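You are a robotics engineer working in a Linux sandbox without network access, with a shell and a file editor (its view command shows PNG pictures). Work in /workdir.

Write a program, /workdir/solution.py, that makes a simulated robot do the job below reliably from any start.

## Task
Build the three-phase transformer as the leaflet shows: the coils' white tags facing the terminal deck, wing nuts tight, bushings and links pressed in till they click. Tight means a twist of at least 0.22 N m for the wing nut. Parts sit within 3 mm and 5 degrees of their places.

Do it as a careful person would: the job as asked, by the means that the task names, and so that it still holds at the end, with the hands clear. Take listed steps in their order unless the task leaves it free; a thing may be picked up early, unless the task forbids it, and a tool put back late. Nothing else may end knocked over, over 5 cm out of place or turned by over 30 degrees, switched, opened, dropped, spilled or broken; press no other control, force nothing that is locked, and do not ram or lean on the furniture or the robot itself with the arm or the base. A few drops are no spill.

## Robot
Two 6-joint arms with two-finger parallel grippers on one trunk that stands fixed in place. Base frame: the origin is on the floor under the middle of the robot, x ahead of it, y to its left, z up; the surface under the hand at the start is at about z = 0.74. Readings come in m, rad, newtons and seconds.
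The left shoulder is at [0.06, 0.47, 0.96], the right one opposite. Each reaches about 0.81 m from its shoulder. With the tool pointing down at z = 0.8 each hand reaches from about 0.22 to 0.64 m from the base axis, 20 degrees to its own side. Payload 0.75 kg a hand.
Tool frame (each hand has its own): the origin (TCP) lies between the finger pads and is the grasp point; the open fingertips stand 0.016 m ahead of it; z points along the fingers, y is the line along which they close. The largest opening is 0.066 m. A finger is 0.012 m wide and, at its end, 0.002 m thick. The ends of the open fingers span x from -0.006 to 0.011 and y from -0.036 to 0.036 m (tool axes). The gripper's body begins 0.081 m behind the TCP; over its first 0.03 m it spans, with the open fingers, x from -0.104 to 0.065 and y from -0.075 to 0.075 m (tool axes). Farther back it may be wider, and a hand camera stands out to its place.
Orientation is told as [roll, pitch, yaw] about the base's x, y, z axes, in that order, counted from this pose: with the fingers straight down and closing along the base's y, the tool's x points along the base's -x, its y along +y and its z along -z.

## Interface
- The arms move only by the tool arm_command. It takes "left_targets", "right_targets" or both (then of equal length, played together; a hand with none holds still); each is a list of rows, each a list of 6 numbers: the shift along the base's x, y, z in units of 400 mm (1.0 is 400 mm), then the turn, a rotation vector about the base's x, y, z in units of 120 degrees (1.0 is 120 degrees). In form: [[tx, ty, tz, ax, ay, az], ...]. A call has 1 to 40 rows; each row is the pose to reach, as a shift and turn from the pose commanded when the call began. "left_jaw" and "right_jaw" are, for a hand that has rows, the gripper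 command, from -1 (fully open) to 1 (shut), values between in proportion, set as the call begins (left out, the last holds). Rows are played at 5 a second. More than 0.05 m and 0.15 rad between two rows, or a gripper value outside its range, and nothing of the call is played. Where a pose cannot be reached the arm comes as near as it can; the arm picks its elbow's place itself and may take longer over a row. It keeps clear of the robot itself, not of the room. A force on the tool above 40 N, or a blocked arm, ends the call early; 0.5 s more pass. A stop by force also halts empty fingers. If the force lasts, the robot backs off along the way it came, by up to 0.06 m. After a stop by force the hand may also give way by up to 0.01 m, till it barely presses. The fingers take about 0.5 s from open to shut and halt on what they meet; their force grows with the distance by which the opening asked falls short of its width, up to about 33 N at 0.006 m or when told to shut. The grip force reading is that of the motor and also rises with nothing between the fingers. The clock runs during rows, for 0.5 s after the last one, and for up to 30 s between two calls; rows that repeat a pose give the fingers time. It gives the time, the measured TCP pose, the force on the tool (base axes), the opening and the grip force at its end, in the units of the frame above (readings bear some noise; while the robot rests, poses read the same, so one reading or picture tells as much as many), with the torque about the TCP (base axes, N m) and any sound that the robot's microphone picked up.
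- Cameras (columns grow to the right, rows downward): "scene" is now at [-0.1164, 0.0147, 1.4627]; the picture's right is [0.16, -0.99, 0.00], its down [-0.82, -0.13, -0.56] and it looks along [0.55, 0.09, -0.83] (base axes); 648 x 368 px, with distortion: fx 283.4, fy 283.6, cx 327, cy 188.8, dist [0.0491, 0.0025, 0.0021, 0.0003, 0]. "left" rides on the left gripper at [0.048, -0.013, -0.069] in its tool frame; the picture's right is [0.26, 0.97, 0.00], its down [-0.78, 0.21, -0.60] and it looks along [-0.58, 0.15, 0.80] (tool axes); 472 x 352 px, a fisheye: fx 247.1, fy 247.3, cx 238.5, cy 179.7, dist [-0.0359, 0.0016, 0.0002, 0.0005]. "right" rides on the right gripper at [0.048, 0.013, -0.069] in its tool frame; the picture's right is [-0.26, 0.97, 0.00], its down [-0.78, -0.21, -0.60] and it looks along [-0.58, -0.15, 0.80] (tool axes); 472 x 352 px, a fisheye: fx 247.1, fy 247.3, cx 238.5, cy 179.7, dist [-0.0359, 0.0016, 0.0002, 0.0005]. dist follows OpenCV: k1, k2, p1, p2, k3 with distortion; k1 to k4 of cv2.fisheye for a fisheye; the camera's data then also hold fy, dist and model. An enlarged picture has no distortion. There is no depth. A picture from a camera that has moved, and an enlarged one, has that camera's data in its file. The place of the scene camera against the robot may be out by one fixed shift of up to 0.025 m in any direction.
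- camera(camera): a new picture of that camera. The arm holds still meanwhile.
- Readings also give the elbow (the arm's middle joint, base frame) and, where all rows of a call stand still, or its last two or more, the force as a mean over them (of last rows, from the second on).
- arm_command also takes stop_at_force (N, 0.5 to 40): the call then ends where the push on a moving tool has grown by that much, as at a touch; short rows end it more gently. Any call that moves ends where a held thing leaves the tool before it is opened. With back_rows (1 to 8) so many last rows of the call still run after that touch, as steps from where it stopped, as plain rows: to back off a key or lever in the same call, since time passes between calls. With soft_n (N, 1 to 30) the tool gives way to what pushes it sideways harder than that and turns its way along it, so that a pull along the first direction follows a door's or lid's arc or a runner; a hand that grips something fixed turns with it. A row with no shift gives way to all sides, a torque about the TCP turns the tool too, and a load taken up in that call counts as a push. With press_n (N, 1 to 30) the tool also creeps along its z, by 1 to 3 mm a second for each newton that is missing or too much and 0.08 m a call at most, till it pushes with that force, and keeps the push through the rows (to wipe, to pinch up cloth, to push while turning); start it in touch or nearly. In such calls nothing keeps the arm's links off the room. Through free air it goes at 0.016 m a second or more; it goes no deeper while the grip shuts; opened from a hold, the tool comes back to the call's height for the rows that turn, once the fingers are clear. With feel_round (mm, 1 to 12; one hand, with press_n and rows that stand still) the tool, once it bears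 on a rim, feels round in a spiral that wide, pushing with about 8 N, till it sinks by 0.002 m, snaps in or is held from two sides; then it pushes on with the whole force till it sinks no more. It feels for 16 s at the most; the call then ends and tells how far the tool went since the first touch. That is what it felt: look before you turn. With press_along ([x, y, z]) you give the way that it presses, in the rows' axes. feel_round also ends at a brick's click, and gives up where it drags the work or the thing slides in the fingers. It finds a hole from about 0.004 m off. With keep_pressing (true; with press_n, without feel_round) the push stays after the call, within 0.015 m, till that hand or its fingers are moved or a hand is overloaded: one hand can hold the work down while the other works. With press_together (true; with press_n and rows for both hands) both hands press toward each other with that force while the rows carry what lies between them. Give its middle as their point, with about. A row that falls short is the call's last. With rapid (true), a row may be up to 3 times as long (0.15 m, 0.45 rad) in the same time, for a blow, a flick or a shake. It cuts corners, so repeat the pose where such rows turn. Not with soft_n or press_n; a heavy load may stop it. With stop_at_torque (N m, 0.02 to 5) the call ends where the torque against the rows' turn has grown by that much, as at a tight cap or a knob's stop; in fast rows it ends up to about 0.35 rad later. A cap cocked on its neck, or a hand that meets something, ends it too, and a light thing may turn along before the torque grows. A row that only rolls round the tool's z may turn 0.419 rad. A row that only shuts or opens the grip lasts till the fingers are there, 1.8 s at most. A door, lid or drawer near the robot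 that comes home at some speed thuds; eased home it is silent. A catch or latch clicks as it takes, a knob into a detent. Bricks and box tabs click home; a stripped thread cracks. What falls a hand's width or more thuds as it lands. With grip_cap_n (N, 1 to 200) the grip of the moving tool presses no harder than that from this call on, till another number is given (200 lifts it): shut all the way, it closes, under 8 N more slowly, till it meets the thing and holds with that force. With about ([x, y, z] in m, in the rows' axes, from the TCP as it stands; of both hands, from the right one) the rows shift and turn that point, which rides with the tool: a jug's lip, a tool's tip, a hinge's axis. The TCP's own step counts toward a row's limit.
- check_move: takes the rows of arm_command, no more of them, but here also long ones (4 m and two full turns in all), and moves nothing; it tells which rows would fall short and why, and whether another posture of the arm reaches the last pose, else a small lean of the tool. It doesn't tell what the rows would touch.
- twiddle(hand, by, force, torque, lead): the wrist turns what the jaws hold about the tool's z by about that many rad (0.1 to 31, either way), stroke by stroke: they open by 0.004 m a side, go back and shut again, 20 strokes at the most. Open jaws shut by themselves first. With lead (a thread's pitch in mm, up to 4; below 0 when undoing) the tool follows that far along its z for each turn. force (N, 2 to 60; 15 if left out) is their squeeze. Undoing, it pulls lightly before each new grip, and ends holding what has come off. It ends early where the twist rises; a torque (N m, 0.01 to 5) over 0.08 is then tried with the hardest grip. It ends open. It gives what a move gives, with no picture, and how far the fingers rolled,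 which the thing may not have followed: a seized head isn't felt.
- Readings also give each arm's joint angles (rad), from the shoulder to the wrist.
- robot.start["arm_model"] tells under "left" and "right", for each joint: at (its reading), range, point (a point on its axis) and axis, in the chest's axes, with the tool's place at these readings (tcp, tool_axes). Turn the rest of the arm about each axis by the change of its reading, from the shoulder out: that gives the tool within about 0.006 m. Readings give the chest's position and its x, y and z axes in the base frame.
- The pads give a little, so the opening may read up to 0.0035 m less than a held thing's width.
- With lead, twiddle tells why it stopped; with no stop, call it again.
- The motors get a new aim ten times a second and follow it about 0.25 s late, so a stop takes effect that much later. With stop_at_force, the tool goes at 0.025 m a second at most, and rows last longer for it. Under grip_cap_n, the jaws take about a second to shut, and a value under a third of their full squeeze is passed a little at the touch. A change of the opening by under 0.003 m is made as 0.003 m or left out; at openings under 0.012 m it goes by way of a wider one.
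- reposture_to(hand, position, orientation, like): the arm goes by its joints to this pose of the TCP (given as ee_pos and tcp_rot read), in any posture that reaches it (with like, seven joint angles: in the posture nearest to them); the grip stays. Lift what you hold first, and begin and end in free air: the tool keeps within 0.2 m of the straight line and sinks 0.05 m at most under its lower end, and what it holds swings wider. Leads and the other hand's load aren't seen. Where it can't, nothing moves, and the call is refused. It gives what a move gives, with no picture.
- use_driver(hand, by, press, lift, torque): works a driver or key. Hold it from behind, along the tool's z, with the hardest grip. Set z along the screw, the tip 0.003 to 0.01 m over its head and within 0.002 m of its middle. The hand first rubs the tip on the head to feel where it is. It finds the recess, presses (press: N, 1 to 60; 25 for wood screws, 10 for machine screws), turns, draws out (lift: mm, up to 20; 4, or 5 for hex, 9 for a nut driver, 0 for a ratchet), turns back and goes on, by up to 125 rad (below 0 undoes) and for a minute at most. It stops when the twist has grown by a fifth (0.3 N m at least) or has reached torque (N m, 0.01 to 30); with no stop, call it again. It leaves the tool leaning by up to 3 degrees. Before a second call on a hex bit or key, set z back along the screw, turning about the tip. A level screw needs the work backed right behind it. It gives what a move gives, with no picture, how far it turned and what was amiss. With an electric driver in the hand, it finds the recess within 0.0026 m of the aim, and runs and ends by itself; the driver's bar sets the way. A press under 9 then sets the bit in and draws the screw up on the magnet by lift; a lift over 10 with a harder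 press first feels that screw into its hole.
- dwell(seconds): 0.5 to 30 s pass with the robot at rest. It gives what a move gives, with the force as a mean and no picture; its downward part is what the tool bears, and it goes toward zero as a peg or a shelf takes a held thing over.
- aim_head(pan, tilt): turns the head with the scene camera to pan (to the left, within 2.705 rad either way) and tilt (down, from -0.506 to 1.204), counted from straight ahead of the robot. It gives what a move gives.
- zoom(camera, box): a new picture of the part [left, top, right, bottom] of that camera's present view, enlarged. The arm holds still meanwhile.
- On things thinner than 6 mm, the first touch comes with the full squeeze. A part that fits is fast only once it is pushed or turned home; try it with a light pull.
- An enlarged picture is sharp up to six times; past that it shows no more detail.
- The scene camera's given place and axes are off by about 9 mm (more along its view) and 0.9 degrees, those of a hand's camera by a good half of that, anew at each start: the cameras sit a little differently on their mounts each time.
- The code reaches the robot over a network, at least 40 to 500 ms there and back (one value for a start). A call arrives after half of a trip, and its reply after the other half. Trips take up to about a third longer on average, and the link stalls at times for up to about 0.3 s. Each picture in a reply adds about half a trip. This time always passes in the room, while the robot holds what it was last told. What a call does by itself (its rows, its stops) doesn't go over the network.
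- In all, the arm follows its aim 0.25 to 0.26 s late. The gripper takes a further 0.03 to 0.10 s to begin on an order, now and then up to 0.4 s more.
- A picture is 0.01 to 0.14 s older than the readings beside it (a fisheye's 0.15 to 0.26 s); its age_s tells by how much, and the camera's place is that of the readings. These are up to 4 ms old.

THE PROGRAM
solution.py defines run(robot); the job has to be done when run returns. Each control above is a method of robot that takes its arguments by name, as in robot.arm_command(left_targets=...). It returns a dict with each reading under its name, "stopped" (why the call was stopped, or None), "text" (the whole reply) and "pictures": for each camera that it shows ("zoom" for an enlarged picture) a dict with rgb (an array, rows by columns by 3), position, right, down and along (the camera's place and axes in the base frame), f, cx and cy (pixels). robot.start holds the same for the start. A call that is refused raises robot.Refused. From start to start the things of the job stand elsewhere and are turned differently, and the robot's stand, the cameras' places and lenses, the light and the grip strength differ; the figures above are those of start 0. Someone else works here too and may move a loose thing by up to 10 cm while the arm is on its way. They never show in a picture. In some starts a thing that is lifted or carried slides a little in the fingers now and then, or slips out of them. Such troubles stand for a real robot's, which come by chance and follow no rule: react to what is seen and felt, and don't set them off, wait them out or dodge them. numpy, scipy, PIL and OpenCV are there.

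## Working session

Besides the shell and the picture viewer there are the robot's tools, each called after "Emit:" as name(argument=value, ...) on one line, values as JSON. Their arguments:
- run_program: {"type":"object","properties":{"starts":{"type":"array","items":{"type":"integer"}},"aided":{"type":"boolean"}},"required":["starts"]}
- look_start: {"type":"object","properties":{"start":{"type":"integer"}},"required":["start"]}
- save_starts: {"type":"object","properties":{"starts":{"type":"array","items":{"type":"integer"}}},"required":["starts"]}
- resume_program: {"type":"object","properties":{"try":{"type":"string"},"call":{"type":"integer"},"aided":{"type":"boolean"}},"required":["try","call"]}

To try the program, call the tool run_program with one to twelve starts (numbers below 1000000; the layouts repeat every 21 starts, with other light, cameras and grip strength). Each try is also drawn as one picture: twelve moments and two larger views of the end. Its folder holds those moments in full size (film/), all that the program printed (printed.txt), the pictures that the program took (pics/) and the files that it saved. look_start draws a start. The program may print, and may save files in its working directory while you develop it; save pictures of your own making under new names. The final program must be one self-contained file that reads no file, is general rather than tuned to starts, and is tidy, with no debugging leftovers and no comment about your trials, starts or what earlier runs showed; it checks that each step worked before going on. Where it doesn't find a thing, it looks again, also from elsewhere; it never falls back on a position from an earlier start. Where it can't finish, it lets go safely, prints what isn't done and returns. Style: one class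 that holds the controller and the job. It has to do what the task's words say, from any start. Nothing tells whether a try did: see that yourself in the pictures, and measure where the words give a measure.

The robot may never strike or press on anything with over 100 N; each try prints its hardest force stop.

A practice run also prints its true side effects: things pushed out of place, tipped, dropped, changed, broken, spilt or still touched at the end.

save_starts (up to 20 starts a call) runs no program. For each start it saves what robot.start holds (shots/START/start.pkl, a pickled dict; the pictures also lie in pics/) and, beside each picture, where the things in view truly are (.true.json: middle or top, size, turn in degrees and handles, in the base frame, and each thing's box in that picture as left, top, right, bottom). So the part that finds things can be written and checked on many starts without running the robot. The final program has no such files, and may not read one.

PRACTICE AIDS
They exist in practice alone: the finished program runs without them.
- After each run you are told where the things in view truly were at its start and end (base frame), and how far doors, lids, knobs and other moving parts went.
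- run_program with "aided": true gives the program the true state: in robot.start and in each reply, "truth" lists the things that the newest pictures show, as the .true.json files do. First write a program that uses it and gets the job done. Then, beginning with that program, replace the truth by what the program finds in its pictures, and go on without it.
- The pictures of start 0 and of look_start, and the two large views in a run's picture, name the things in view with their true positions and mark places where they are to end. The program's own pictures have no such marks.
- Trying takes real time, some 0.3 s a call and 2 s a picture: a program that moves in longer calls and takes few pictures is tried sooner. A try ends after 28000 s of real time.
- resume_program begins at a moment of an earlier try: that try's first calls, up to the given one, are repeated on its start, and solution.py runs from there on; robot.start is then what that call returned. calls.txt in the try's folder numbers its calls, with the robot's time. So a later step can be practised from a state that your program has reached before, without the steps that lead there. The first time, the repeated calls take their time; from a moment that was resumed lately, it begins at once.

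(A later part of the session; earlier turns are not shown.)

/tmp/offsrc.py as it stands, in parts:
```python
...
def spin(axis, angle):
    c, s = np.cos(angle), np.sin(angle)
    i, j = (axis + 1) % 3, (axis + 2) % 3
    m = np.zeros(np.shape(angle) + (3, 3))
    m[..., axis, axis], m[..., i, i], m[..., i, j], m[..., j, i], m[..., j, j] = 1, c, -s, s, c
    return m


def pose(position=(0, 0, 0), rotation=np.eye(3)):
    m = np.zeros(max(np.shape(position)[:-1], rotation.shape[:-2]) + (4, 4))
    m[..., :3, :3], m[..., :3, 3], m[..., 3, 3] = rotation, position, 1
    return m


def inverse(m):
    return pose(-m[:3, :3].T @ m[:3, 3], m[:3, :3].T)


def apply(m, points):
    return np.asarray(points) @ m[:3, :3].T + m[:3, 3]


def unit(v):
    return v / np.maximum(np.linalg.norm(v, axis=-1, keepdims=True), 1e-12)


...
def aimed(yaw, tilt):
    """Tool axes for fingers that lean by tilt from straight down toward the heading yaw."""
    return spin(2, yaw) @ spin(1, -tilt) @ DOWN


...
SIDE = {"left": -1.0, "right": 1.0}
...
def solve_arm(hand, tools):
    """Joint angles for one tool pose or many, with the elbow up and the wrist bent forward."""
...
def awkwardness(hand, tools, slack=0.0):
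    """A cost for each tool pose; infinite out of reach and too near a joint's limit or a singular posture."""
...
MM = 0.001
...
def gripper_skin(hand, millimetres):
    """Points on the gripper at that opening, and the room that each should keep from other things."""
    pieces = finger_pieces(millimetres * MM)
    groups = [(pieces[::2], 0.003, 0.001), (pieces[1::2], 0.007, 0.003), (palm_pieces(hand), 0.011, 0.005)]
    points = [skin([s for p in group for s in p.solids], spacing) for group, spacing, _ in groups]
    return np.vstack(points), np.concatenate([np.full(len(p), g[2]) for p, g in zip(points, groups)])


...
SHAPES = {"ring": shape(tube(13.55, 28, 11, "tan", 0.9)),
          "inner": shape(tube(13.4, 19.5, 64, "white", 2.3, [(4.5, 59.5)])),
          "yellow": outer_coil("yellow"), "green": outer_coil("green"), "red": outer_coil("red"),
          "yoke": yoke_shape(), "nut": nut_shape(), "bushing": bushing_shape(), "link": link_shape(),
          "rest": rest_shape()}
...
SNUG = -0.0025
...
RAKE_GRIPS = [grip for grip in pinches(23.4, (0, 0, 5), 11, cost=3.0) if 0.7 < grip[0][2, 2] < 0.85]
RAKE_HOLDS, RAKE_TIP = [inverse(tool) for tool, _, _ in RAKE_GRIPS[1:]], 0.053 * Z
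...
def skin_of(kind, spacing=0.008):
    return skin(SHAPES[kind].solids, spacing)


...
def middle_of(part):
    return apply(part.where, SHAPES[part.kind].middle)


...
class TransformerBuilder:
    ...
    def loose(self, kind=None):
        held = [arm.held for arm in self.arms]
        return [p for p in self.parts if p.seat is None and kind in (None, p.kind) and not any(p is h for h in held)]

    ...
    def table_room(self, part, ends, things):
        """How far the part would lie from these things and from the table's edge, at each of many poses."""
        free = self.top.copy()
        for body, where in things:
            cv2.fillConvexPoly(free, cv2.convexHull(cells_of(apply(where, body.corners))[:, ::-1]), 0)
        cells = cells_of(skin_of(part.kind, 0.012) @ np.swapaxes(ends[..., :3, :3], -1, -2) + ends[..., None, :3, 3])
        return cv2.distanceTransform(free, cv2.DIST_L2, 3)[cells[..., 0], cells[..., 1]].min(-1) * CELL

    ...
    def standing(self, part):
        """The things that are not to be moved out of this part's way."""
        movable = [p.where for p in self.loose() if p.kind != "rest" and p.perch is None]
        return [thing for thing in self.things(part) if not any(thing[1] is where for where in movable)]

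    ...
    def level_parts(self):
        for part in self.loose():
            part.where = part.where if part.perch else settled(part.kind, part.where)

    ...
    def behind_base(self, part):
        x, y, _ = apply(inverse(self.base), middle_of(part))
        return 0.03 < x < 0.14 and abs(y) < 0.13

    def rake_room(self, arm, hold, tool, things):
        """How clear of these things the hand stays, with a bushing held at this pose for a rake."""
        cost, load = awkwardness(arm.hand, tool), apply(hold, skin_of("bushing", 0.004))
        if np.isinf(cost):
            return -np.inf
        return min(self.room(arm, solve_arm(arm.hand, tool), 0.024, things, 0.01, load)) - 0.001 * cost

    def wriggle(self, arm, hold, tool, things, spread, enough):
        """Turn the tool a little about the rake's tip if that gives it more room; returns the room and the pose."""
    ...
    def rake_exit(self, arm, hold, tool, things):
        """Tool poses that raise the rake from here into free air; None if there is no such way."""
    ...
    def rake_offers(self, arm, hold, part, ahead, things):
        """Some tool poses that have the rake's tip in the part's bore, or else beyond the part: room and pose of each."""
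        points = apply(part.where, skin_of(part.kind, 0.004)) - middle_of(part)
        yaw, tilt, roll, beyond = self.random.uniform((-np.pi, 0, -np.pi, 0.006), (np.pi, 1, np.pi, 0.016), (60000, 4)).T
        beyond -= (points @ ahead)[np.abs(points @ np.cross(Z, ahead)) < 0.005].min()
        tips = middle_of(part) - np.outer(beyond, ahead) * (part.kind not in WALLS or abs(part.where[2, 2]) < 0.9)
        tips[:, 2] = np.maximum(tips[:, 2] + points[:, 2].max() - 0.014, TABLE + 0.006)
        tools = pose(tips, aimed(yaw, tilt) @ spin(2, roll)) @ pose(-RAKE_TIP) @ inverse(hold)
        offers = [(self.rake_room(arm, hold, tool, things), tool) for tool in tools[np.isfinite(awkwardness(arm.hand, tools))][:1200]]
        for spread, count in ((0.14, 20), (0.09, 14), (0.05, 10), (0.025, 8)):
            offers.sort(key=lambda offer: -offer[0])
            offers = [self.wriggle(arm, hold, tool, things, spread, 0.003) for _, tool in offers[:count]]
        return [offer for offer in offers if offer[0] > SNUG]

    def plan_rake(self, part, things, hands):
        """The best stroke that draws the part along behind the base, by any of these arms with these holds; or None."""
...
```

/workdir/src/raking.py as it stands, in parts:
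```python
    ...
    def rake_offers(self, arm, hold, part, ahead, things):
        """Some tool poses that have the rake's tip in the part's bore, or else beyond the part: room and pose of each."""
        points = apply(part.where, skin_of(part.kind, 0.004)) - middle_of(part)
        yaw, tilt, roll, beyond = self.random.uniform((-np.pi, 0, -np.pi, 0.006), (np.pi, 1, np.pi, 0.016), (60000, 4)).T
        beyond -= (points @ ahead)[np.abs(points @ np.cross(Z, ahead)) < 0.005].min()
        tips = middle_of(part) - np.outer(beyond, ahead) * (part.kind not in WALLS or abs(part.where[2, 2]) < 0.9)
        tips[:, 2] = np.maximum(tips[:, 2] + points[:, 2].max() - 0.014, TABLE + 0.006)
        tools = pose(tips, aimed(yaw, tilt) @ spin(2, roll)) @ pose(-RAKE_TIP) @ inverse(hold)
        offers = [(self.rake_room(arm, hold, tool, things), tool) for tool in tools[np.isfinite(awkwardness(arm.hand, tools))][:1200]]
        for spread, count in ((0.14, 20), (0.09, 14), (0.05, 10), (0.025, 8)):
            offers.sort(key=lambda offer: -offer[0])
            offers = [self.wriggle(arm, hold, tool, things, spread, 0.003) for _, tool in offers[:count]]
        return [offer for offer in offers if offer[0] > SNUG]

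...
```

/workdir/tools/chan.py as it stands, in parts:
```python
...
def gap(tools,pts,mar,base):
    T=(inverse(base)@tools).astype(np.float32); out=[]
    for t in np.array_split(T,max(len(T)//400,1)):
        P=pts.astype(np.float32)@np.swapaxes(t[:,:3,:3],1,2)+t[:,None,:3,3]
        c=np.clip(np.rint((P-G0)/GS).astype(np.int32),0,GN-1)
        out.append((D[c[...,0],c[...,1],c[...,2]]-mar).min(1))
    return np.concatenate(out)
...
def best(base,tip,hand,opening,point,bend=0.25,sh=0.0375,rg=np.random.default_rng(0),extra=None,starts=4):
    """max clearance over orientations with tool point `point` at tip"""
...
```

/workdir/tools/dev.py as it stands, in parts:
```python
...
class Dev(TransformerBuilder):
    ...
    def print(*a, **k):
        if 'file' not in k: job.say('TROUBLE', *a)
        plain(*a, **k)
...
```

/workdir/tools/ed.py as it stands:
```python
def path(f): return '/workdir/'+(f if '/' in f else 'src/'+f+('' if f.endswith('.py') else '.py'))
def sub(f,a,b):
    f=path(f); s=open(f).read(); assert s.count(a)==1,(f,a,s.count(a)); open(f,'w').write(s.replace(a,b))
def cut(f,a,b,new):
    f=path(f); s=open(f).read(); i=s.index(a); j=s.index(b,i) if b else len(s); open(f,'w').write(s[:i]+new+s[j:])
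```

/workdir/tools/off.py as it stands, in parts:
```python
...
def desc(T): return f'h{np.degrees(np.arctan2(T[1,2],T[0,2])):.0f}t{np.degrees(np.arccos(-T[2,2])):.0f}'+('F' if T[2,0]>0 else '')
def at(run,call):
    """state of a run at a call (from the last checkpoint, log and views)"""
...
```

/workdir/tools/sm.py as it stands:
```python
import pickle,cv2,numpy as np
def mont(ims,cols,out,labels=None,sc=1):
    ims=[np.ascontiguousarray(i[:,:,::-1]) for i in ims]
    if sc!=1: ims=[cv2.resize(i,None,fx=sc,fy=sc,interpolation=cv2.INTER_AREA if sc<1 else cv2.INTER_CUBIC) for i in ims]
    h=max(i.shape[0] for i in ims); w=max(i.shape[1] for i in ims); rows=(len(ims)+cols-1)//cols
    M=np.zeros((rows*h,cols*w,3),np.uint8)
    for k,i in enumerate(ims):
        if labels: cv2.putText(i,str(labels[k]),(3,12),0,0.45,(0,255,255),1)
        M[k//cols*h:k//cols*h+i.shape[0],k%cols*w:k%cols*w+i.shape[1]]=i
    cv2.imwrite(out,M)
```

```bash
cd /workdir; cat src/models.py; sed -n 1,142p src/kin.py
```

```text
# ---------------------------------------------------------------- the kit and the gripper

TABLE = 0.74
PITCH = 68.0
LIMB_FOOT, LIMB_TOP, STUD_TOP = 34.0, 112.0, 142.5
DECK, PIN_X, PIN_TOP, SOCKET_X, SOCKET_TOP = 22.0, -64.2, 35.2, -98.2, 31.5


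def base_shape():
    pieces = [box((-119, 35), (-119, 119), (0, 12.4), "grey", seen=False),
              box((-114.8, -44.4), (-97.5, 97.5), (12.4, DECK), "brown", step=4),
              box((-12.7, 12.7), (-82, 82), (12, LIMB_FOOT - 1), "grey", seen=False)]
    for s in (-1, 1):
        pieces += [box(sorted((s * 12.5, s * 21.4)), (-97.7, 97.7), (12.4, LIMB_FOOT), "maroon", step=4),
                   rod(3, (LIMB_TOP, STUD_TOP), "steel", (0, s * PITCH), 0.8, 2)]
        pieces += [box((x - 6, x + 6), (s * 109 - 6, s * 109 + 6), (12, 16.5), "grey", seen=False) for x in (25, -109)]
        pieces += [rod(10.85, (DECK, SOCKET_TOP), "blue", (SOCKET_X, s * y), 1.5, 2.5) for y in (22, 46.1)]
    for y, paint in ((PITCH, "yellow"), (0, "green"), (-PITCH, "red")):
        pieces += [rod(12.75, (LIMB_FOOT - 1, LIMB_TOP), "grey", (0, y), 1.5),
                   rod(2.5, (DECK, PIN_TOP), "brass", (PIN_X, y), 1.2, 2),
                   box((-104.9, -90.8), (y - 8, y + 8), (DECK, DECK + 0.3), paint, step=2.5)]
    return shape(*pieces)


def tube(bore, radius, height, paint, lead, bands=()):
    wall = [(radius - 0.7, 0), (radius, 0.7), (radius, height - 0.7), (radius - 0.7, height)]
    stripes = [(radius, z, p) for low, high in bands for z, p in ((low, "copper"), (high, paint))]
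    mouth = [(bore, lead), (bore + lead, 0)]
    before, after = mouth + wall[:2], wall[2:] + [(bore + lead, height), (bore, height - lead)] + mouth
    return lathe([(r, z, paint) for r, z in before] + stripes + [(r, z, paint) for r, z in after],
                 solids=[(bore, wall)], step=2.5)


def outer_coil(paint):
    return shape(tube(20.5, 29, 56, paint, 2, [(4, 13.8), (42.2, 52)]),
                 box((22.4, 30.1), (-7.1, 7.1), (11.8, 56.4), "white", step=1.2))


def nut_shape():
    boss = [(7.2, 0), (8, 0.8), (8, 11.4), (7.2, 12.2)]
    wing = [(5, 1.6), (14, 5), (18, 11), (18, 19), (15, 22), (10, 21), (5, 9.9)]
    return shape(lathe([(r, z, "brass") for r, z in [(0, 0)] + boss + [(0, 12.2)]], solids=[(0, boss)], step=1.2),
                 *[hull([(s * x, y, z) for x, z in wing for y in (-2, 2)], "brass", step=1.2) for s in (-1, 1)])


def bushing_shape():
    foot = [(10.7, 0), (11.7, 1), (11.7, 13), (10.7, 14)]
    sheds = [[(8, z - 2), (12.8, z - 0.3), (12.8, z + 0.3), (8, z + 3)] for z in (16, 25.7, 35.6)]
    profile = [(r, z, "brass") for r, z in [(0, 0)] + foot[:3]]
    profile += [(r, z, "white") for r, z in foot[3:] + sum(sheds, [])[1:] + [(8, 42.8)]]
    profile += [(r, z, "brass") for r, z in [(5.9, 42.8), (5.9, 46.9), (2.9, 46.9), (2.9, 53), (0, 53)]]
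    stretches = [foot, [(8, 14), (8, 42.8)], [(5.9, 42.8), (5.9, 46.9)], [(2.9, 46.9), (2.9, 53)]] + sheds
    return shape(lathe(profile, solids=[(0, s) for s in stretches], step=1.5))


def link_shape():
    pin = [(1.1, -8.0), (1.9, -6.4), (1.9, 0)]
    return shape(box((-18, 18), (-7.1, 7.1), (0, 26.2), "blue", 1.0, step=2),
                 *[lathe([(r, z, "brass") for r, z in [(0, -8.3)] + pin], (x, 0), 0.8, [(0, pin)]) for x in (-12, 12)])


def yoke_shape():
    return shape(box((-81, 81), (-12, 12), (0, 21), "grey", sharp=True),
                 *[box((x - 6.5, x + 6.5), (-6.5, 6.5), (20.9, 21.1), "white", step=2) for x in (-PITCH, PITCH)])


def rest_shape():
    return shape(box((-52, 52), (-23, 23), (0, 4.5), "tan"),
                 *[box((x - 9, x + 9), (-14, 14), (4.5, 22), "tan", step=6) for x in (-27, 27)])


def finger_pieces(opening):
    tip = [(-2.5, 0, 16), (7.5, 0, 16), (-2.5, 1.67, 16), (7.5, 1.67, 16)]
    waist = [(-15.2, 3.44, -20), (17.5, 3.44, -20), (-15.2, 18, -20), (14.4, 18, -20)]
    root = [(x, y, z) for x, z in ((-26, -50), (24, -40), (-26, -81), (22, -81)) for y in (7, 31)]
    pieces = []
    for s in (-1, 1):
        end, rest = (np.array(c) * [1, s, 1] + [0, s * opening / MM / 2, 0] for c in (tip + waist, waist + root))
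        pieces += [hull(end, "dark", step=1.5), hull(rest, "dark", seen=False)]
        pieces[-2].edges = pieces[-2].edges[pieces[-2].edges[:, 2] > -0.019]
    return pieces


def palm_pieces(hand):
    side = SIDE[hand]
    blocks = [((-20, 26), (-75, 75), (-111, -81)), ((-22, 26), (-18, 18), (-150, -111)),
              ((-104, -58), (-22, 22), (-128, -84)), ((-60, -20), (-14, 14), (-140, -108)),
              ((26, 50), (side * 8 - 7, side * 8 + 7), (-98, -80)), ((45, 65), (side * 15 - 9, side * 15 + 9), (-90, -70)),
              ((-24, 24), (-30, 30), (-220, -150))]
    return [box(*b, "dark", seen=False) for b in blocks]


@cache
def fingers_shape(millimetres):
    return shape(*finger_pieces(millimetres * MM))


@cache
def gripper_skin(hand, millimetres):
    """Points on the gripper at that opening, and the room that each should keep from other things."""
    pieces = finger_pieces(millimetres * MM)
    groups = [(pieces[::2], 0.003, 0.001), (pieces[1::2], 0.007, 0.003), (palm_pieces(hand), 0.011, 0.005)]
    points = [skin([s for p in group for s in p.solids], spacing) for group, spacing, _ in groups]
    return np.vstack(points), np.concatenate([np.full(len(p), g[2]) for p, g in zip(points, groups)])


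BASE = base_shape()
SHAPES = {"ring": shape(tube(13.55, 28, 11, "tan", 0.9)),
          "inner": shape(tube(13.4, 19.5, 64, "white", 2.3, [(4.5, 59.5)])),
          "yellow": outer_coil("yellow"), "green": outer_coil("green"), "red": outer_coil("red"),
          "yoke": yoke_shape(), "nut": nut_shape(), "bushing": bushing_shape(), "link": link_shape(),
          "rest": rest_shape()}
PLATFORM = (shape(box((-300, 170), (-700, 700), (700, 840), "dark", seen=False)), pose())
LEAFLET = shape(hull([(x, y, z) for x, z in ((125, 0), (255, 280), (320, 280), (320, 0)) for y in (-220, 220)], "white",
                     seen=False))
CLUTTER = shape(box((150, 800), (-700, 700), (700, 810), "dark", seen=False))
# ---------------------------------------------------------------- frames

X, Y, Z = np.eye(3)
DOWN = np.diag([-1.0, 1.0, -1.0])


def turn(vector):
    return Rotation.from_rotvec(vector).as_matrix()


def turn_of(matrix):
    return Rotation.from_matrix(matrix[:3, :3]).as_rotvec()


def spin(axis, angle):
    c, s = np.cos(angle), np.sin(angle)
    i, j = (axis + 1) % 3, (axis + 2) % 3
    m = np.zeros(np.shape(angle) + (3, 3))
    m[..., axis, axis], m[..., i, i], m[..., i, j], m[..., j, i], m[..., j, j] = 1, c, -s, s, c
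    return m


def pose(position=(0, 0, 0), rotation=np.eye(3)):
    m = np.zeros(max(np.shape(position)[:-1], rotation.shape[:-2]) + (4, 4))
    m[..., :3, :3], m[..., :3, 3], m[..., 3, 3] = rotation, position, 1
    return m


def inverse(m):
    return pose(-m[:3, :3].T @ m[:3, 3], m[:3, :3].T)


def apply(m, points):
    return np.asarray(points) @ m[:3, :3].T + m[:3, 3]


def unit(v):
    return v / np.maximum(np.linalg.norm(v, axis=-1, keepdims=True), 1e-12)


def wrap(angle):
    return (angle + np.pi) % (2 * np.pi) - np.pi


def aimed(yaw, tilt):
    """Tool axes for fingers that lean by tilt from straight down toward the heading yaw."""
    return spin(2, yaw) @ spin(1, -tilt) @ DOWN


# ---------------------------------------------------------------- arms

SIDE = {"left": -1.0, "right": 1.0}
SHOULDER = {"left": np.array([0.06, 0.47, 0.96]), "right": np.array([0.06, -0.47, 0.96])}
UPPER, ELBOW_SET, FOREARM, HAND = 0.30585, 0.19595, 0.3, 0.1997
LOW = np.array([-3.054, -1.815, 0.035, -3.054, -1.833, -3.054])
HIGH = np.array([3.054, 1.222, 3.107, 3.054, 2.199, 3.054])
STIFFNESS = np.array([43.0, 265.0, 227.0, 78.0, 37.0, 10.4])
PLAY = np.array([1.0, 3.9, 0.6, 2.5, 2.5, 3.5]) * 1e-3
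RUB = np.array([0.0, 0.5, 0.7, 0.0, 0.0, 0.0])


def chain(hand, q):
    """Tool pose, and a point and the direction of each joint's axis."""
    s, start = SIDE[hand], SHOULDER[hand]
    r1 = spin(2, s * q[0])
    elbow = start + r1 @ spin(1, q[1] + ELBOW_SET) @ Z * UPPER
    r3 = r1 @ spin(1, q[1] + q[2])
    wrist = elbow + r3[:, 2] * FOREARM
    r4 = r3 @ spin(2, s * q[3])
    r6 = r4 @ spin(1, q[4]) @ spin(2, s * q[5])
    points = np.array([start, start, elbow, wrist, wrist, wrist])
    axes = np.array([s * Z, r1[:, 1], r1[:, 1], s * r3[:, 2], r4[:, 1], s * r6[:, 2]])
    return pose(wrist + r6[:, 2] * HAND, r6), points, axes


def solve_arm(hand, tools):
    """Joint angles for one tool pose or many, with the elbow up and the wrist bent forward."""
    s = SIDE[hand]
    v = tools[..., :3, 3] - tools[..., :3, 2] * HAND - SHOULDER[hand]
    far = np.linalg.norm(v, axis=-1)
    bend = np.arccos(np.clip((far ** 2 - UPPER ** 2 - FOREARM ** 2) / (2 * UPPER * FOREARM), -1, 1))
    heading = np.arctan2(v[..., 1], v[..., 0])
    lean = np.arccos(v[..., 2] / far) - np.arctan2(FOREARM * np.sin(bend), UPPER + FOREARM * np.cos(bend))
    m = np.swapaxes(spin(2, heading) @ spin(1, lean + bend), -1, -2) @ tools[..., :3, :3]
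    return np.stack([s * heading, lean - ELBOW_SET, bend + ELBOW_SET, s * np.arctan2(m[..., 1, 2], m[..., 0, 2]),
                     np.arccos(np.clip(m[..., 2, 2], -1, 1)), s * np.arctan2(m[..., 2, 1], -m[..., 2, 0])], -1)


def jacobian(hand, q, point=None):
    tool, points, axes = chain(hand, q)
    return np.vstack([np.cross(axes, (tool[:3, 3] if point is None else point) - points).T, axes.T])


def droop(hand, q, load=0.0):
    """How far the weight of the arm and its load bends each soft joint, and the play that friction leaves it."""
    tool, points, axes = chain(hand, q)
    weights = [(points[2], 2, 14.0), (points[3] + 0.08 * tool[:3, 2], 6, 5.0), (tool[:3, 3], 6, load)]
    bent = sum((np.cross(at - points, -weight * Z) * axes).sum(1) * (np.arange(6) < bearers)
               for at, bearers, weight in weights) / STIFFNESS
    return bent, PLAY + RUB * np.abs(bent)


def strain(q, load):
    """The moment that the shoulder bears in one posture or many."""
    upper, fore = q[..., 1] + ELBOW_SET, q[..., 1] + q[..., 2]
    outward = np.cos(q[..., 4]) * np.sin(fore) + np.sin(q[..., 4]) * np.cos(q[..., 3]) * np.cos(fore)
    return (6.65 + load * UPPER) * np.sin(upper) + (4.18 + load * FOREARM) * np.sin(fore) + (1.0 + load * HAND) * outward


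def shoulder_held(hand, q, angle):
    """The posture with the shoulder at this angle instead, and the tool at the same height and slant."""
    height = UPPER * (np.cos(q[1] + ELBOW_SET) - np.cos(angle + ELBOW_SET)) + FOREARM * np.cos(q[1] + q[2])
    other = np.r_[q[0], angle, np.arccos(np.clip(height / FOREARM, -1, 1)) - angle, q[3:]]
    tool, points, _ = chain(hand, q)
    return solve_arm(hand, pose(chain(hand, other)[1][3] - points[3]) @ tool)


def awkwardness(hand, tools, slack=0.0):
    """A cost for each tool pose; infinite out of reach and too near a joint's limit or a singular posture."""
    q = solve_arm(hand, tools)
    bend, wrist = q[..., 2] - ELBOW_SET, q[..., 4]
    room = (np.minimum(q - LOW, HIGH - q) * [1, 4, 1, 1, 1, 1]).min(-1)
    cost = 3 * np.maximum(0.6 - bend, 0) + 2 * np.maximum(0.5 - wrist, 0) + 2 * np.maximum(0.4 - room, 0)
    return np.where(np.minimum(np.minimum(bend, wrist) - 0.1, room) < 0.15 - slack, np.inf, cost + 0.1 * q[..., 3] ** 2)


def permitted(q):
    """The nearest posture that keeps off the joints' limits, the stretched elbow and the straight wrist."""
    return np.clip(q, np.maximum(LOW + 0.1, [-4, -4, 0.4, -4, 0.2, -4]), HIGH - [0.1, 0.0, 0.1, 0.1, 0.1, 0.1])


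def between(first, last, share):
    """The pose that share of the way from first to last."""
    return pose(first[:3, 3] + share * (last - first)[:3, 3],
                turn(share * turn_of(last[:3, :3] @ first[:3, :3].T)) @ first[:3, :3])


def joint_steps(hand, first, last, stride=0.028, swing=0.11):
    """Joint angles on the straight way between two postures, so close that the tool makes short steps."""
    rates = [jacobian(hand, first + share * (last - first)) @ (last - first) for share in (0, 0.25, 0.5, 0.75, 1)]
    count = int(max(max(np.linalg.norm(r[:3]) / stride, np.linalg.norm(r[3:]) / swing) for r in rates)) + 1
    return [first + (last - first) * (i + 1) / count for i in range(count)]
```

```bash
cd /workdir/tools; cat > t_.py <<'EOF'
from off import *
for run,call in (('032_start11',58),('033_start15',59)):
    s=at(run,call); s.level_parts()
    for part in s.loose('nut'):
        if not s.behind_base(part): continue
        things=s.standing(part)
        for arm in s.arms:
          for hold in RAKE_HOLDS:
            way = (apply(s.base, (0.07, -0.17 * SIDE[arm.hand], 0)) - middle_of(part)) * [1, 1, 0]
            shifts = pose(np.arange(0, min(np.linalg.norm(way), 0.16), 0.008)[:, None] * unit(way))
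            tr=s.table_room(part, shifts @ part.where, things[len(s.fixtures) + 1:]); free=tr>0
            rooms = [things + [(SHAPES[part.kind], shift @ part.where)] for shift in shifts]
            offers=s.rake_offers(arm, hold, part, unit(way), rooms[0])
            if offers: print(run,arm.hand,'free',(tr*1000).round())
            for least, take in offers[:3]:
                path=[take]; rr=[least]
                while len(path) < len(shifts):
                    room, tool = s.wriggle(arm, hold, shifts[1] @ path[-1], rooms[len(path)], 0.03, 0.002)
                    rr.append(room)
                    if room < SNUG: break
                    path=path+[tool]
                entry, leaving = (s.rake_exit(arm, hold, path[i], rooms[i]) for i in (0, len(path) - 1))
                print('  ',(np.array(rr)*1000).round(),entry is not None,leaving is not None,flush=True)
EOF
timeout 560 python t_.py 2>&1 | cut -c1-220 | head -60
```

```text
032_start11 left free [343. 351. 360. 367. 376. 378. 378. 380. 380. 380. 382. 382. 384. 384. 386. 386. 386. 388. 390. 392.]
   [-0. -1. -3.] True True
   [-0. -1. -2. -6.] True True
   [ 0. -0. -4.] True True
032_start11 left free [343. 351. 360. 367. 376. 378. 378. 380. 380. 380. 382. 382. 384. 384. 386. 386. 386. 388. 390. 392.]
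   [-0. -2. -8.] True True
   [-0. -1. -5.] True True
   [-0. -3.] True True
033_start15 right free [309. 302. 293. 285. 278. 270. 262. 254. 246. 239. 230. 224. 216. 211. 207. 203. 199.]
   [ 1.  2.  2. -1. -6.] True True
   [ 1.  2.  2.  1. -1. -2. -5.] True True
   [ 1.  2.  2.  2. -1. -4.] True True
033_start15 right free [309. 302. 293. 285. 278. 270. 262. 254. 246. 239. 230. 224. 216. 211. 207. 203. 199.]
   [-1. -1. -0.  0.  1.  1.  2.  2.  2.  2.  2.  2.  2.  2.  2.  2.  2.] True True
   [-2. -1. -1. -1. -0. -0. -0. -0.  0.  1.  1.  2.  2.  2.  2.  2.  2.] True True
   [-2. -1. -1. -1. -0. -0. -0.  0.  0.  1.  1.  2.  2.  2.  2.  2.  2.] True True
033_start15 right free [309. 302. 293. 285. 278. 270. 262. 254. 246. 239. 230. 224. 216. 211. 207. 203. 199.]
   [-0. -1. -4.] True True
   [-1. -1. -1. -1. -1. -1. -0.  0.  0.  1.  1.  1.  2.  2.  2.  2.  2.] True True
   [-1. -2. -2. -1. -0.  1.  2.  2.  2.  2.  2.  2.  2.  2.  2.  2.  2.] True True
```

```bash
cd /workdir/tools; cat > t_.py <<'EOF'
from chan import *
import sys
s=at('032_start11',58); base=s.base
hand=sys.argv[1]
for h in RAKE_HOLDS:
    print(hand,round(np.degrees(np.arctan2(h[2,0],h[2,2]))))
    load=apply(h,skin_of('bushing',0.004)); tip=apply(h,RAKE_TIP)
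    ys=range(-30,111,12) if hand=='left' else range(-70,41,12)
    print('    ',' '.join(f'{y:4d}' for y in ys))
    for x in (44,52,60,70,80,90):
        print(f'{x:4d}',' '.join(f'{best(base,apply(base,np.array([x,y,7])*MM),hand,24,tip,extra=load)[0]*1000:4.0f}' for y in ys),flush=True)
EOF
(timeout 560 python t_.py left > /tmp/a.txt 2>&1 &  timeout 560 python t_.py right > /tmp/b.txt 2>&1; wait); cat /tmp/a.txt /tmp/b.txt | cut -c1-200
```

```text
left -45
      -30  -18   -6    6   18   30   42   54   66   78   90  102
  44   -1   -0    1    0    5    5    7    7    7    7    7    7
  52   -2   -1    1    0    5    5    7    7    7    8    8    8
  60   -4   -1    1   -2    5    5    7    7    7    8    8    8
  70   -4   -2   -4    1    4    7    7    7    7    8    8    8
  80   -8   -4   -2    3    4    5    7    8    8    8    8    8
  90  -10   -4   -1    2    5    7    7    7    7    8    8    8
left 45
      -30  -18   -6    6   18   30   42   54   66   78   90  102
  44   -2   -2   -1    2    4    5    5    7    7    7    7    7
  52   -4   -3    0    4    5    5    5    7    7    8    8    8
  60   -4   -4   -0    2    5    5    7    7    7    8    8    8
  70   -7   -4   -2    1    5    5    7    7    8    8    8    8
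  80  -10   -6   -4   -2    5    5    7    7    8    8    8    8
  90  -11   -9   -6   -4    4    7    7    7    7    8    8    8
left 35
      -30  -18   -6    6   18   30   42   54   66   78   90  102
  44   -2   -2   -1    3    5    5    5    7    7    7    7    7
  52   -4   -3    1    2    5    5    7    7    7    7    8    8
  60   -4   -0   -2    2    5    5    7    7    7    8    8    8
  70   -4   -3   -0    5    5    7    7    7    7    7    8    8
  80  -10   -4   -2    5    5    5    7    7    7    7    7    8
  90  -10   -7   -5   -0    5    7    7    7    7    7    8    8
right -45
      -70  -58  -46  -34  -22  -10    2   14   26   38
  44    7    7    5    5    3    0   -2   -2   -2   -6
  52    7    7    7    5    2   -0   -4   -6   -6  -99
  60    7    7    7    5    2   -2   -6   -7  -13  -99
  70    7    7    7    5    0   -4   -7  -12  -99  -99
  80    7    7    7    5   -4   -6  -11  -99  -99  -99
  90    7    7    7    0   -7  -10  -99  -99  -99  -99
right 45
      -70  -58  -46  -34  -22  -10    2   14   26   38
  44    7    7    6    5   -1   -2   -6   -7   -9  -11
  52    7    7    5    5    1   -4   -6  -10  -10  -99
  60    7    7    7    5    4   -4   -8  -11  -14  -99
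  70    7    7    5    5    4   -2  -10  -14  -99  -99
  80    8    7    5    5    2   -5  -13  -99  -99  -99
  90    7    7    5    5   -3  -12  -99  -99  -99  -99
right 35
      -70  -58  -46  -34  -22  -10    2   14   26   38
  44    7    7    5    5    1   -1   -3   -6   -6   -8
  52    7    7    7    5    1   -2   -4   -9  -10  -12
  60    7    7    7    5    4   -2   -7   -9  -10  -99
  70    7    7    7    5    4   -2   -8  -11  -99  -99
  80    7    7    7    5    4   -2  -11  -99  -99  -99
  90    7    7    7    5    0   -5  -99  -99  -99  -99
```

```bash
cd /workdir/tools; cat > t_.py <<'EOF'
from chan import *
import sys
s=at('032_start11',58); base=s.base
hand='left'
for h in [inverse(t) for t,_,_ in RAKE_GRIPS][1:]:
    print(hand,round(np.degrees(np.arctan2(h[2,0],h[2,2]))))
    load=apply(h,skin_of('bushing',0.004)); tip=apply(h,RAKE_TIP)
    for y in range(-18,31,6):
        T0=apply(base,np.array([50,y,7])*MM)
        rg=np.random.default_rng(1)
        pts,mar=gripper_skin(hand,24); pts=np.vstack([pts,load]); mar=np.r_[mar,np.full(len(load),0.002)]
        a=rg.uniform((-1.6,0.3,-np.pi),(0.6,1.4,np.pi),(60000,3)); ax=aimed(a[:,0],a[:,1])@spin(2,a[:,2]); T=pose(T0-ax@tip,ax)
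        bz=(T@h)[:,2,2]
        ok=np.nonzero(np.isfinite(awkwardness(hand,T))&(bz<-0.6))[0][:3000]
        g=gap(T[ok],pts,mar,base); out=[]
        for lo in range(-80,20,10):
            m=(np.degrees(a[ok,0])>=lo)&(np.degrees(a[ok,0])<lo+10)
            out.append(f'{g[m].max()*1000:4.0f}' if m.any() else '   .')
        print(f'{y:4d}',' '.join(out),flush=True)
EOF
timeout 560 python t_.py | cut -c1-200
```

```text
left -45
 -18  -11   -9   -6  -10   -4   -4   -1   -4   -9    .
 -12  -10   -6   -6  -10   -7   -2   -0   -1   -9    .
  -6   -9   -6   -4   -6  -10   -6   -2   -1   -9    .
   0  -10   -4   -4   -2  -11   -9   -5   -2   -7    .
   6  -10   -4   -2   -2   -8  -10   -7   -4   -5  -13
  12   -4    2   -1   -0   -7  -10  -10   -7   -7   -8
  18   -2    2   -2   -2   -4   -9  -11  -10  -10   -8
  24    0    3   -2   -2   -3   -6  -10  -11  -10  -11
  30    3    3    3   -4   -3   -2  -10  -11  -10  -12
left 45
 -18  -12   -6   -6  -10   -7   -4   -4   -4  -11    .
 -12  -11   -7   -4  -10   -9   -4   -3   -2  -11    .
  -6  -10   -5   -2   -8  -11   -7   -4   -2  -10    .
   0  -10   -4   -2   -6  -11  -10   -5   -4   -7    .
   6  -10   -4    2   -4  -10  -11   -9   -6   -6  -12
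  12    0   -2    1   -2   -6  -10  -11   -9   -6  -13
  18    2    0    2    1   -3  -11  -10  -10   -9   -8
  24    3    2    2    2   -2   -9  -10  -10  -11   -8
  30    3    3    2    3   -0   -5  -11  -10  -11  -12
left 35
 -18  -11   -5   -9  -10   -8   -3   -4   -6  -11    .
 -12   -8   -0   -8  -11   -9   -4   -2   -4   -8    .
  -6   -7    0   -6  -11  -10   -6   -4   -3   -7    .
   0   -7    2   -2   -8  -11   -9   -6   -2   -6    .
   6   -6    2   -2   -6  -10  -10   -5   -5   -6    .
  12    0    2    2   -0   -8  -11   -8   -6   -6  -13
  18    2    3    3   -2   -4   -6   -6   -6   -6   -9
  24    3    3    5    0   -2   -6   -6   -6   -7   -6
  30    3    3    4    3   -2   -6   -8   -7   -7   -8
```

```bash
cd /workdir/tools; cat > e_.py <<'EOF'
from ed import *
sub('raking','''        for spread, count in ((0.14, 20), (0.09, 14), (0.05, 10), (0.025, 8)):
            offers.sort(key=lambda offer: -offer[0])
            offers = [self.wriggle(arm, hold, tool, things, spread, 0.003) for _, tool in offers[:count]]
''','''        for spread, count in ((0.14, 24), (0.09, 18), (0.05, 12), (0.025, 10)):
            unlike = []
            for _, tool in sorted(offers, key=lambda offer: -offer[0]):
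                if len(unlike) < count and all(np.abs(tool - other).max() > 0.1 + spread for other in unlike):
                    unlike.append(tool)
            offers = [self.wriggle(arm, hold, tool, things, spread, 0.003) for tool in unlike]
''')
EOF
python e_.py; cat > t_.py <<'EOF'
from off import *
import sys
cases=(('032_start11',58),('033_start14',62),('033_start15',59),('033_start18',63),('033_start19',59),('032_start21',60))
for run,call in cases[int(sys.argv[1])::2]:
    try: s=at(run,call)
    except Exception as e: print(run,e); continue
    s.level_parts()
    for p in s.loose():
        if not s.behind_base(p): continue
        for arm in s.arms:
          for h in RAKE_HOLDS:
            t=time.time(); m=s.plan_rake(p,s.standing(p),[(arm,h)])
            if m: print(run,p.kind,(middle_of(p)*1000).round(),arm.hand,round(np.degrees(np.arctan2(h[2,0],h[2,2]))),f'{m.cost:.1f}',desc(m.take),desc(m.path[-1]),(m.stroke*1000).round(),len(m.entry),len(m.leaving),f'{s.rake_room(arm,h,m.take,s.things())*1000:.1f}',f'{time.time()-t:.0f}s',flush=True)
EOF
(timeout 570 python t_.py 0 > /tmp/a.txt 2>&1 &  timeout 570 python t_.py 1 > /tmp/b.txt 2>&1; wait); cat /tmp/a.txt /tmp/b.txt | cut -c1-200
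```

```text
033_start15 inner [651.  29. 772.] left -45 4.4 h-37t46 h-36t45 [-11.  63.  -0.] 6 6 -0.1 7s
033_start15 inner [651.  29. 772.] left 45 4.4 h-48t47F h-51t45F [-11.  63.  -0.] 6 6 -0.0 6s
033_start15 inner [651.  29. 772.] left 35 4.6 h-48t42F h-50t36F [-11.  63.  -0.] 6 6 -1.3 6s
033_start15 nut [ 652. -113.  748.] right -45 4.8 h33t37 h1t29 [ -3. -56.  -0.] 6 6 0.9 8s
033_start15 nut [ 652. -113.  748.] right 45 3.7 h65t56F h64t37F [  -8. -128.   -0.] 6 6 -1.4 6s
033_start15 nut [ 652. -113.  748.] right 35 3.6 h65t47F h58t28F [  -8. -128.   -0.] 6 6 -0.9 8s
033_start19 inner [649.  20. 772.] left -45 3.8 h-52t48 h-47t45 [ -3. 112.  -0.] 6 6 -0.7 9s
033_start19 inner [649.  20. 772.] left 45 3.8 h-53t48F h-48t45F [ -3. 112.  -0.] 6 6 -0.5 7s
033_start19 inner [649.  20. 772.] left 35 4.0 h-51t43F h-49t35F [ -3. 112.  -0.] 6 6 -1.7 8s
033_start19 inner [649.  20. 772.] right 45 3.5 h33t52F h9t41F [  -4. -144.   -0.] 6 6 -1.6 7s
033_start14 red [640. -64. 768.] left 35 5.2 h-37t60F h-20t58F [ 1. 32. -0.] 6 6 -2.2 2s
033_start14 red [640. -64. 768.] right -45 2.9 h28t37 h21t39 [   4. -152.   -0.] 6 6 1.7 10s
033_start14 red [640. -64. 768.] right 45 2.8 h18t40F h21t35F [   4. -152.   -0.] 6 6 4.4 11s
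033_start14 red [640. -64. 768.] right 35 2.8 h19t35F h-15t30F [   4. -152.   -0.] 6 6 5.0 10s
033_start14 bushing [ 641. -177.  753.] right -45 4.1 h75t47 h75t47 [  3. -64.  -0.] 6 6 4.2 5s
033_start14 bushing [ 641. -177.  753.] right 45 4.1 h71t45F h71t45F [  3. -64.  -0.] 6 6 4.0 5s
033_start14 bushing [ 641. -177.  753.] right 35 4.1 h67t36F h67t36F [  3. -64.  -0.] 6 6 3.7 6s
033_start18 red [646. -76. 768.] right -45 2.9 h65t39 h68t36 [  -1. -152.   -0.] 6 6 1.6 12s
033_start18 red [646. -76. 768.] right 45 2.8 h13t39F h15t36F [  -1. -152.   -0.] 6 6 3.2 8s
033_start18 red [646. -76. 768.] right 35 2.8 h27t36F h18t31F [  -1. -152.   -0.] 6 6 3.1 9s
032_start21 red [642. -18. 768.] left -45 3.6 h-54t53 h-54t53 [-4. 96. -0.] 6 6 3.1 5s
032_start21 red [642. -18. 768.] left 45 3.6 h-52t52F h-52t52F [-4. 96. -0.] 6 6 3.3 6s
032_start21 red [642. -18. 768.] left 35 3.6 h-49t49F h-49t49F [-4. 96. -0.] 6 6 2.1 7s
032_start21 red [642. -18. 768.] right -45 3.0 h37t46 h12t34 [  -4. -152.   -0.] 6 6 1.7 10s
032_start21 red [642. -18. 768.] right 45 3.0 h35t49F h19t33F [  -4. -152.   -0.] 6 6 0.6 7s
032_start21 red [642. -18. 768.] right 35 3.0 h38t44F h22t30F [  -4. -152.   -0.] 6 6 0.7 8s
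032_start21 bushing [ 626. -209.  753.] right -45 4.5 h76t39 h76t39 [  8. -39.  -0.] 6 6 9.0 4s
032_start21 bushing [ 626. -209.  753.] right 45 4.5 h81t31F h81t31F [  8. -39.  -0.] 6 6 9.0 4s
032_start21 bushing [ 626. -209.  753.] right 35 4.5 h90t31F h90t31F [  8. -39.  -0.] 6 6 8.2 4s
```

```bash
cd /workdir/tools; cat > t_.py <<'EOF'
from off import *
import off
for run,call in (('032_start11',58),):
    s=at(run,call); s.level_parts()
    for part in s.loose('nut'):
        if not s.behind_base(part): continue
        things=s.standing(part)
        for arm in s.arms[:1]:
          for hold in RAKE_HOLDS:
            way = (apply(s.base, (0.07, -0.17 * SIDE[arm.hand], 0)) - middle_of(part)) * [1, 1, 0]
            shifts = pose(np.arange(0, min(np.linalg.norm(way), 0.16), 0.008)[:, None] * unit(way))
            rooms = [things + [(SHAPES[part.kind], shift @ part.where)] for shift in shifts]
            off.SNUG=-0.006
            offers=s.rake_offers(arm, hold, part, unit(way), rooms[0])
            print(round(np.degrees(np.arctan2(hold[2,0],hold[2,2]))))
            for least, take in offers:
                path=[take]; rr=[least]
                while len(path) < len(shifts):
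                    room, tool = s.wriggle(arm, hold, shifts[1] @ path[-1], rooms[len(path)], 0.03, 0.002)
                    rr.append(room)
                    if room < -0.006: break
                    path=path+[tool]
                print('  ',desc(take),desc(take@hold),(apply(inverse(s.base)@take@hold,RAKE_TIP)*1000).round(),f'{awkwardness(arm.hand,take):.1f}',(np.array(rr)*1000).round(),flush=True)
EOF
timeout 560 python t_.py 2>&1 | cut -c1-220 | head -60
```

```text
-45
   h-12t56 h-14t11 [ 49. -12.   6.] 0.1 [ 0. -2. -3. -9.]
   h-12t52 h-63t12 [ 48. -18.   6.] 0.1 [ -2.  -1.  -1.  -5. -10.]
   h-28t45 h56t15F [ 49. -15.   6.] 0.1 [-3. -6. -8.]
   h-22t66 h-3t22 [ 49. -14.   6.] 0.6 [-4. -7.]
   h-12t67 h-32t24 [ 48. -18.   6.] 0.3 [-4. -5. -5. -7.]
   h-53t71 h-69t28 [ 49. -10.   6.] 0.6 [-4. -3. -2. -3. -2. -6.]
   h-62t73 h-60t28 [ 49. -14.   6.] 0.4 [-6. -5. -3. -3. -2. -3. -9.]
45
   h-24t44F h71t7 [ 48. -17.   6.] 0.4 [-3. -5. -5. -8.]
   h-10t49F h-61t7F [ 49. -11.   6.] 0.3 [ -3.  -3.  -5. -10.]
   h-61t46F h-122t52 [ 49. -13.   6.] 0.6 [-4. -3. -3. -3. -3. -3. -3. -3. -3. -3. -3. -3. -3. -3. -3. -3. -3. -3. -3. -3.]
   h-24t50F h41t15F [ 49. -13.   6.] 0.2 [-4. -6. -8.]
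   h-11t46F h-88t15 [ 48. -19.   6.] 0.5 [-4. -5. -9.]
   h-66t55F h-123t50 [ 49. -13.   6.] 0.6 [-6. -4. -4. -3. -3. -3. -3. -3. -3. -3. -3. -3. -3. -3. -3. -3. -3. -3. -3. -3.]
35
   h-12t48F h-18t13F [ 49. -10.   6.] 0.1 [-2. -3. -7.]
   h-23t41F h-8t6F [ 48. -17.   6.] 0.4 [-2. -4. -6. -9.]
   h-64t45F h-112t49 [ 49. -13.   6.] 0.5 [-4. -4. -4. -4. -3. -3. -3. -3. -3. -3. -3. -3. -3. -3. -3. -4. -3. -3. -3. -3.]
   h-19t33 h-64t52 [ 49. -11.   6.] 0.1 [-5. -4. -4. -5. -7.]
   h-12t45F h-62t19F [ 48. -19.   6.] 0.2 [ -5.  -4.  -5.  -6. -11.]
   h-62t41F h-122t18F [49. -9.  6.] 1.0 [-5. -4. -5. -7.]
   h-23t32 h-72t50 [ 49. -15.   6.] 0.2 [-6. -7.]
```

```bash
cd /workdir/tools; cat > e_.py <<'EOF'
from ed import *
sub('raking','(np.pi, 1, np.pi, 0.016)','(np.pi, 1, np.pi, 0.024)')
EOF
python e_.py; timeout 560 python t_.py 2>&1 | cut -c1-220 | head -60
```

```text
-45
   h-11t64 h-8t19 [49. -9.  6.] 0.2 [ -0.  -2.  -5. -11.]
   h-35t46 h44t9 [ 47. -27.   6.] 0.1 [-3. -2. -4. -6.]
   h-35t42 h54t19F [ 48. -23.   6.] 0.8 [-3. -4. -5. -9.]
   h-15t49 h-85t20 [ 48. -25.   6.] 0.1 [-5. -5. -6. -7.]
   h-12t37F h-69t57F [ 49. -15.   6.] 0.0 [-5. -5. -6.]
   h-21t64 h7t22 [ 49. -10.   6.] 0.5 [-5. -6. -8.]
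45
   h-7t49F h-73t11F [ 49. -12.   6.] 0.6 [-2. -7.]
   h-26t44F h59t13 [ 49. -16.   6.] 0.5 [-4. -5. -9.]
   h-60t45F h-119t56 [49. -9.  6.] 0.4 [-4. -4. -4. -4. -4. -4. -3. -3. -3. -3. -3. -3. -3. -3. -3. -3. -3. -3. -3. -3.]
   h-34t41F h53t22 [ 48. -21.   6.] 0.7 [-5. -7.]
   h-14t45F h-93t21 [ 48. -24.   6.] 0.4 [-5. -4. -6. -7.]
   h-62t46F h-138t22 [ 49. -13.   6.] 0.8 [-6. -7.]
35
   h-10t48F h-20t13F [ 49. -10.   6.] 0.1 [-1. -1. -6.]
   h-12t48F h3t14F [49. -9.  6.] 0.1 [-2. -4. -6.]
   h-29t43F h12t12F [ 48. -22.   6.] 0.5 [-2. -4. -5. -7.]
   h-69t50F h-111t58 [ 49. -13.   6.] 0.6 [-4. -3. -3. -3. -3. -3. -3. -3. -3. -3. -3. -3. -3. -3. -3. -3. -3. -3. -3. -3.]
   h-19t33 h-64t52 [ 49. -12.   6.] 0.1 [-5. -4. -4. -5. -7.]
   h-33t39F h31t20F [ 48. -24.   6.] 0.8 [ -5. -11.]
   h-19t33 h-69t49 [ 49. -11.   6.] 0.1 [-6. -6.]
```

```bash
cd /workdir/tools; cat > t2_.py <<'EOF'
from off import *
import off
s=at('032_start11',58); s.level_parts()
part=[p for p in s.loose('nut') if s.behind_base(p)][0]; things=s.standing(part); arm=s.arms[0]
for hold in RAKE_HOLDS[1:]:
    way = (apply(s.base, (0.07, -0.17 * SIDE[arm.hand], 0)) - middle_of(part)) * [1, 1, 0]
    off.SNUG=-0.006
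    for least,take in s.rake_offers(arm, hold, part, unit(way), things+[(SHAPES['nut'],part.where)]):
        if take[1,2]>-0.5: continue
        q=solve_arm('left',take); load=apply(hold,skin_of('bushing',0.004)); it=[(SHAPES['nut'],part.where)]
        print(desc(take),desc(take@hold),f'{least*1000:.1f}','hand',(np.array([*s.room(arm,q,0.024,things,0.01),s.room(arm,q,0.024,it,0.01)[0]])*1000).round(1),'load',(np.array([*s.room(arm,q,0.024,things,0.01,load),s.room(arm,q,0.024,it,0.01,load)[0]])*1000).round(1))
EOF
timeout 560 python t2_.py 2>&1 | cut -c1-220 | head -60; sed -n 1,151p ../src/shapes.py | grep -n "def clearance" -A28
```

```text
h-66t47F h-112t53 -4.1 hand [-3.2 20.3  5.9] load [-3.2  1.7 -3.4]
137:def clearance(points, margins, things, limit=0.012):
138-    """The least room, up to limit, between points with their margins and these placed shapes."""
139-    least, low, high = limit, points.min(0), points.max(0)
140-    for body, where, *_ in things:
141-        middle, span = apply(where, body.middle), body.reach + limit + margins.max()
142-        if np.linalg.norm(middle - np.clip(middle, low, high)) > span:
143-            continue
144-        close = ((points - middle) ** 2).sum(1) < span ** 2
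145-        local, spare = apply(inverse(where), points[close]), margins[close]
146-        boxed = np.abs(local[:, None] - body.middles) - body.halves < (limit + spare)[:, None, None]
147-        point, solid = np.nonzero(boxed.all(2))
148-        planes = body.planes[solid]
149-        gaps = (np.einsum("nkc,nc->nk", planes[:, :, :3], local[point]) + planes[:, :, 3]).max(1) - spare[point]
150-        least = gaps.min(initial=least)
151-    return least
```

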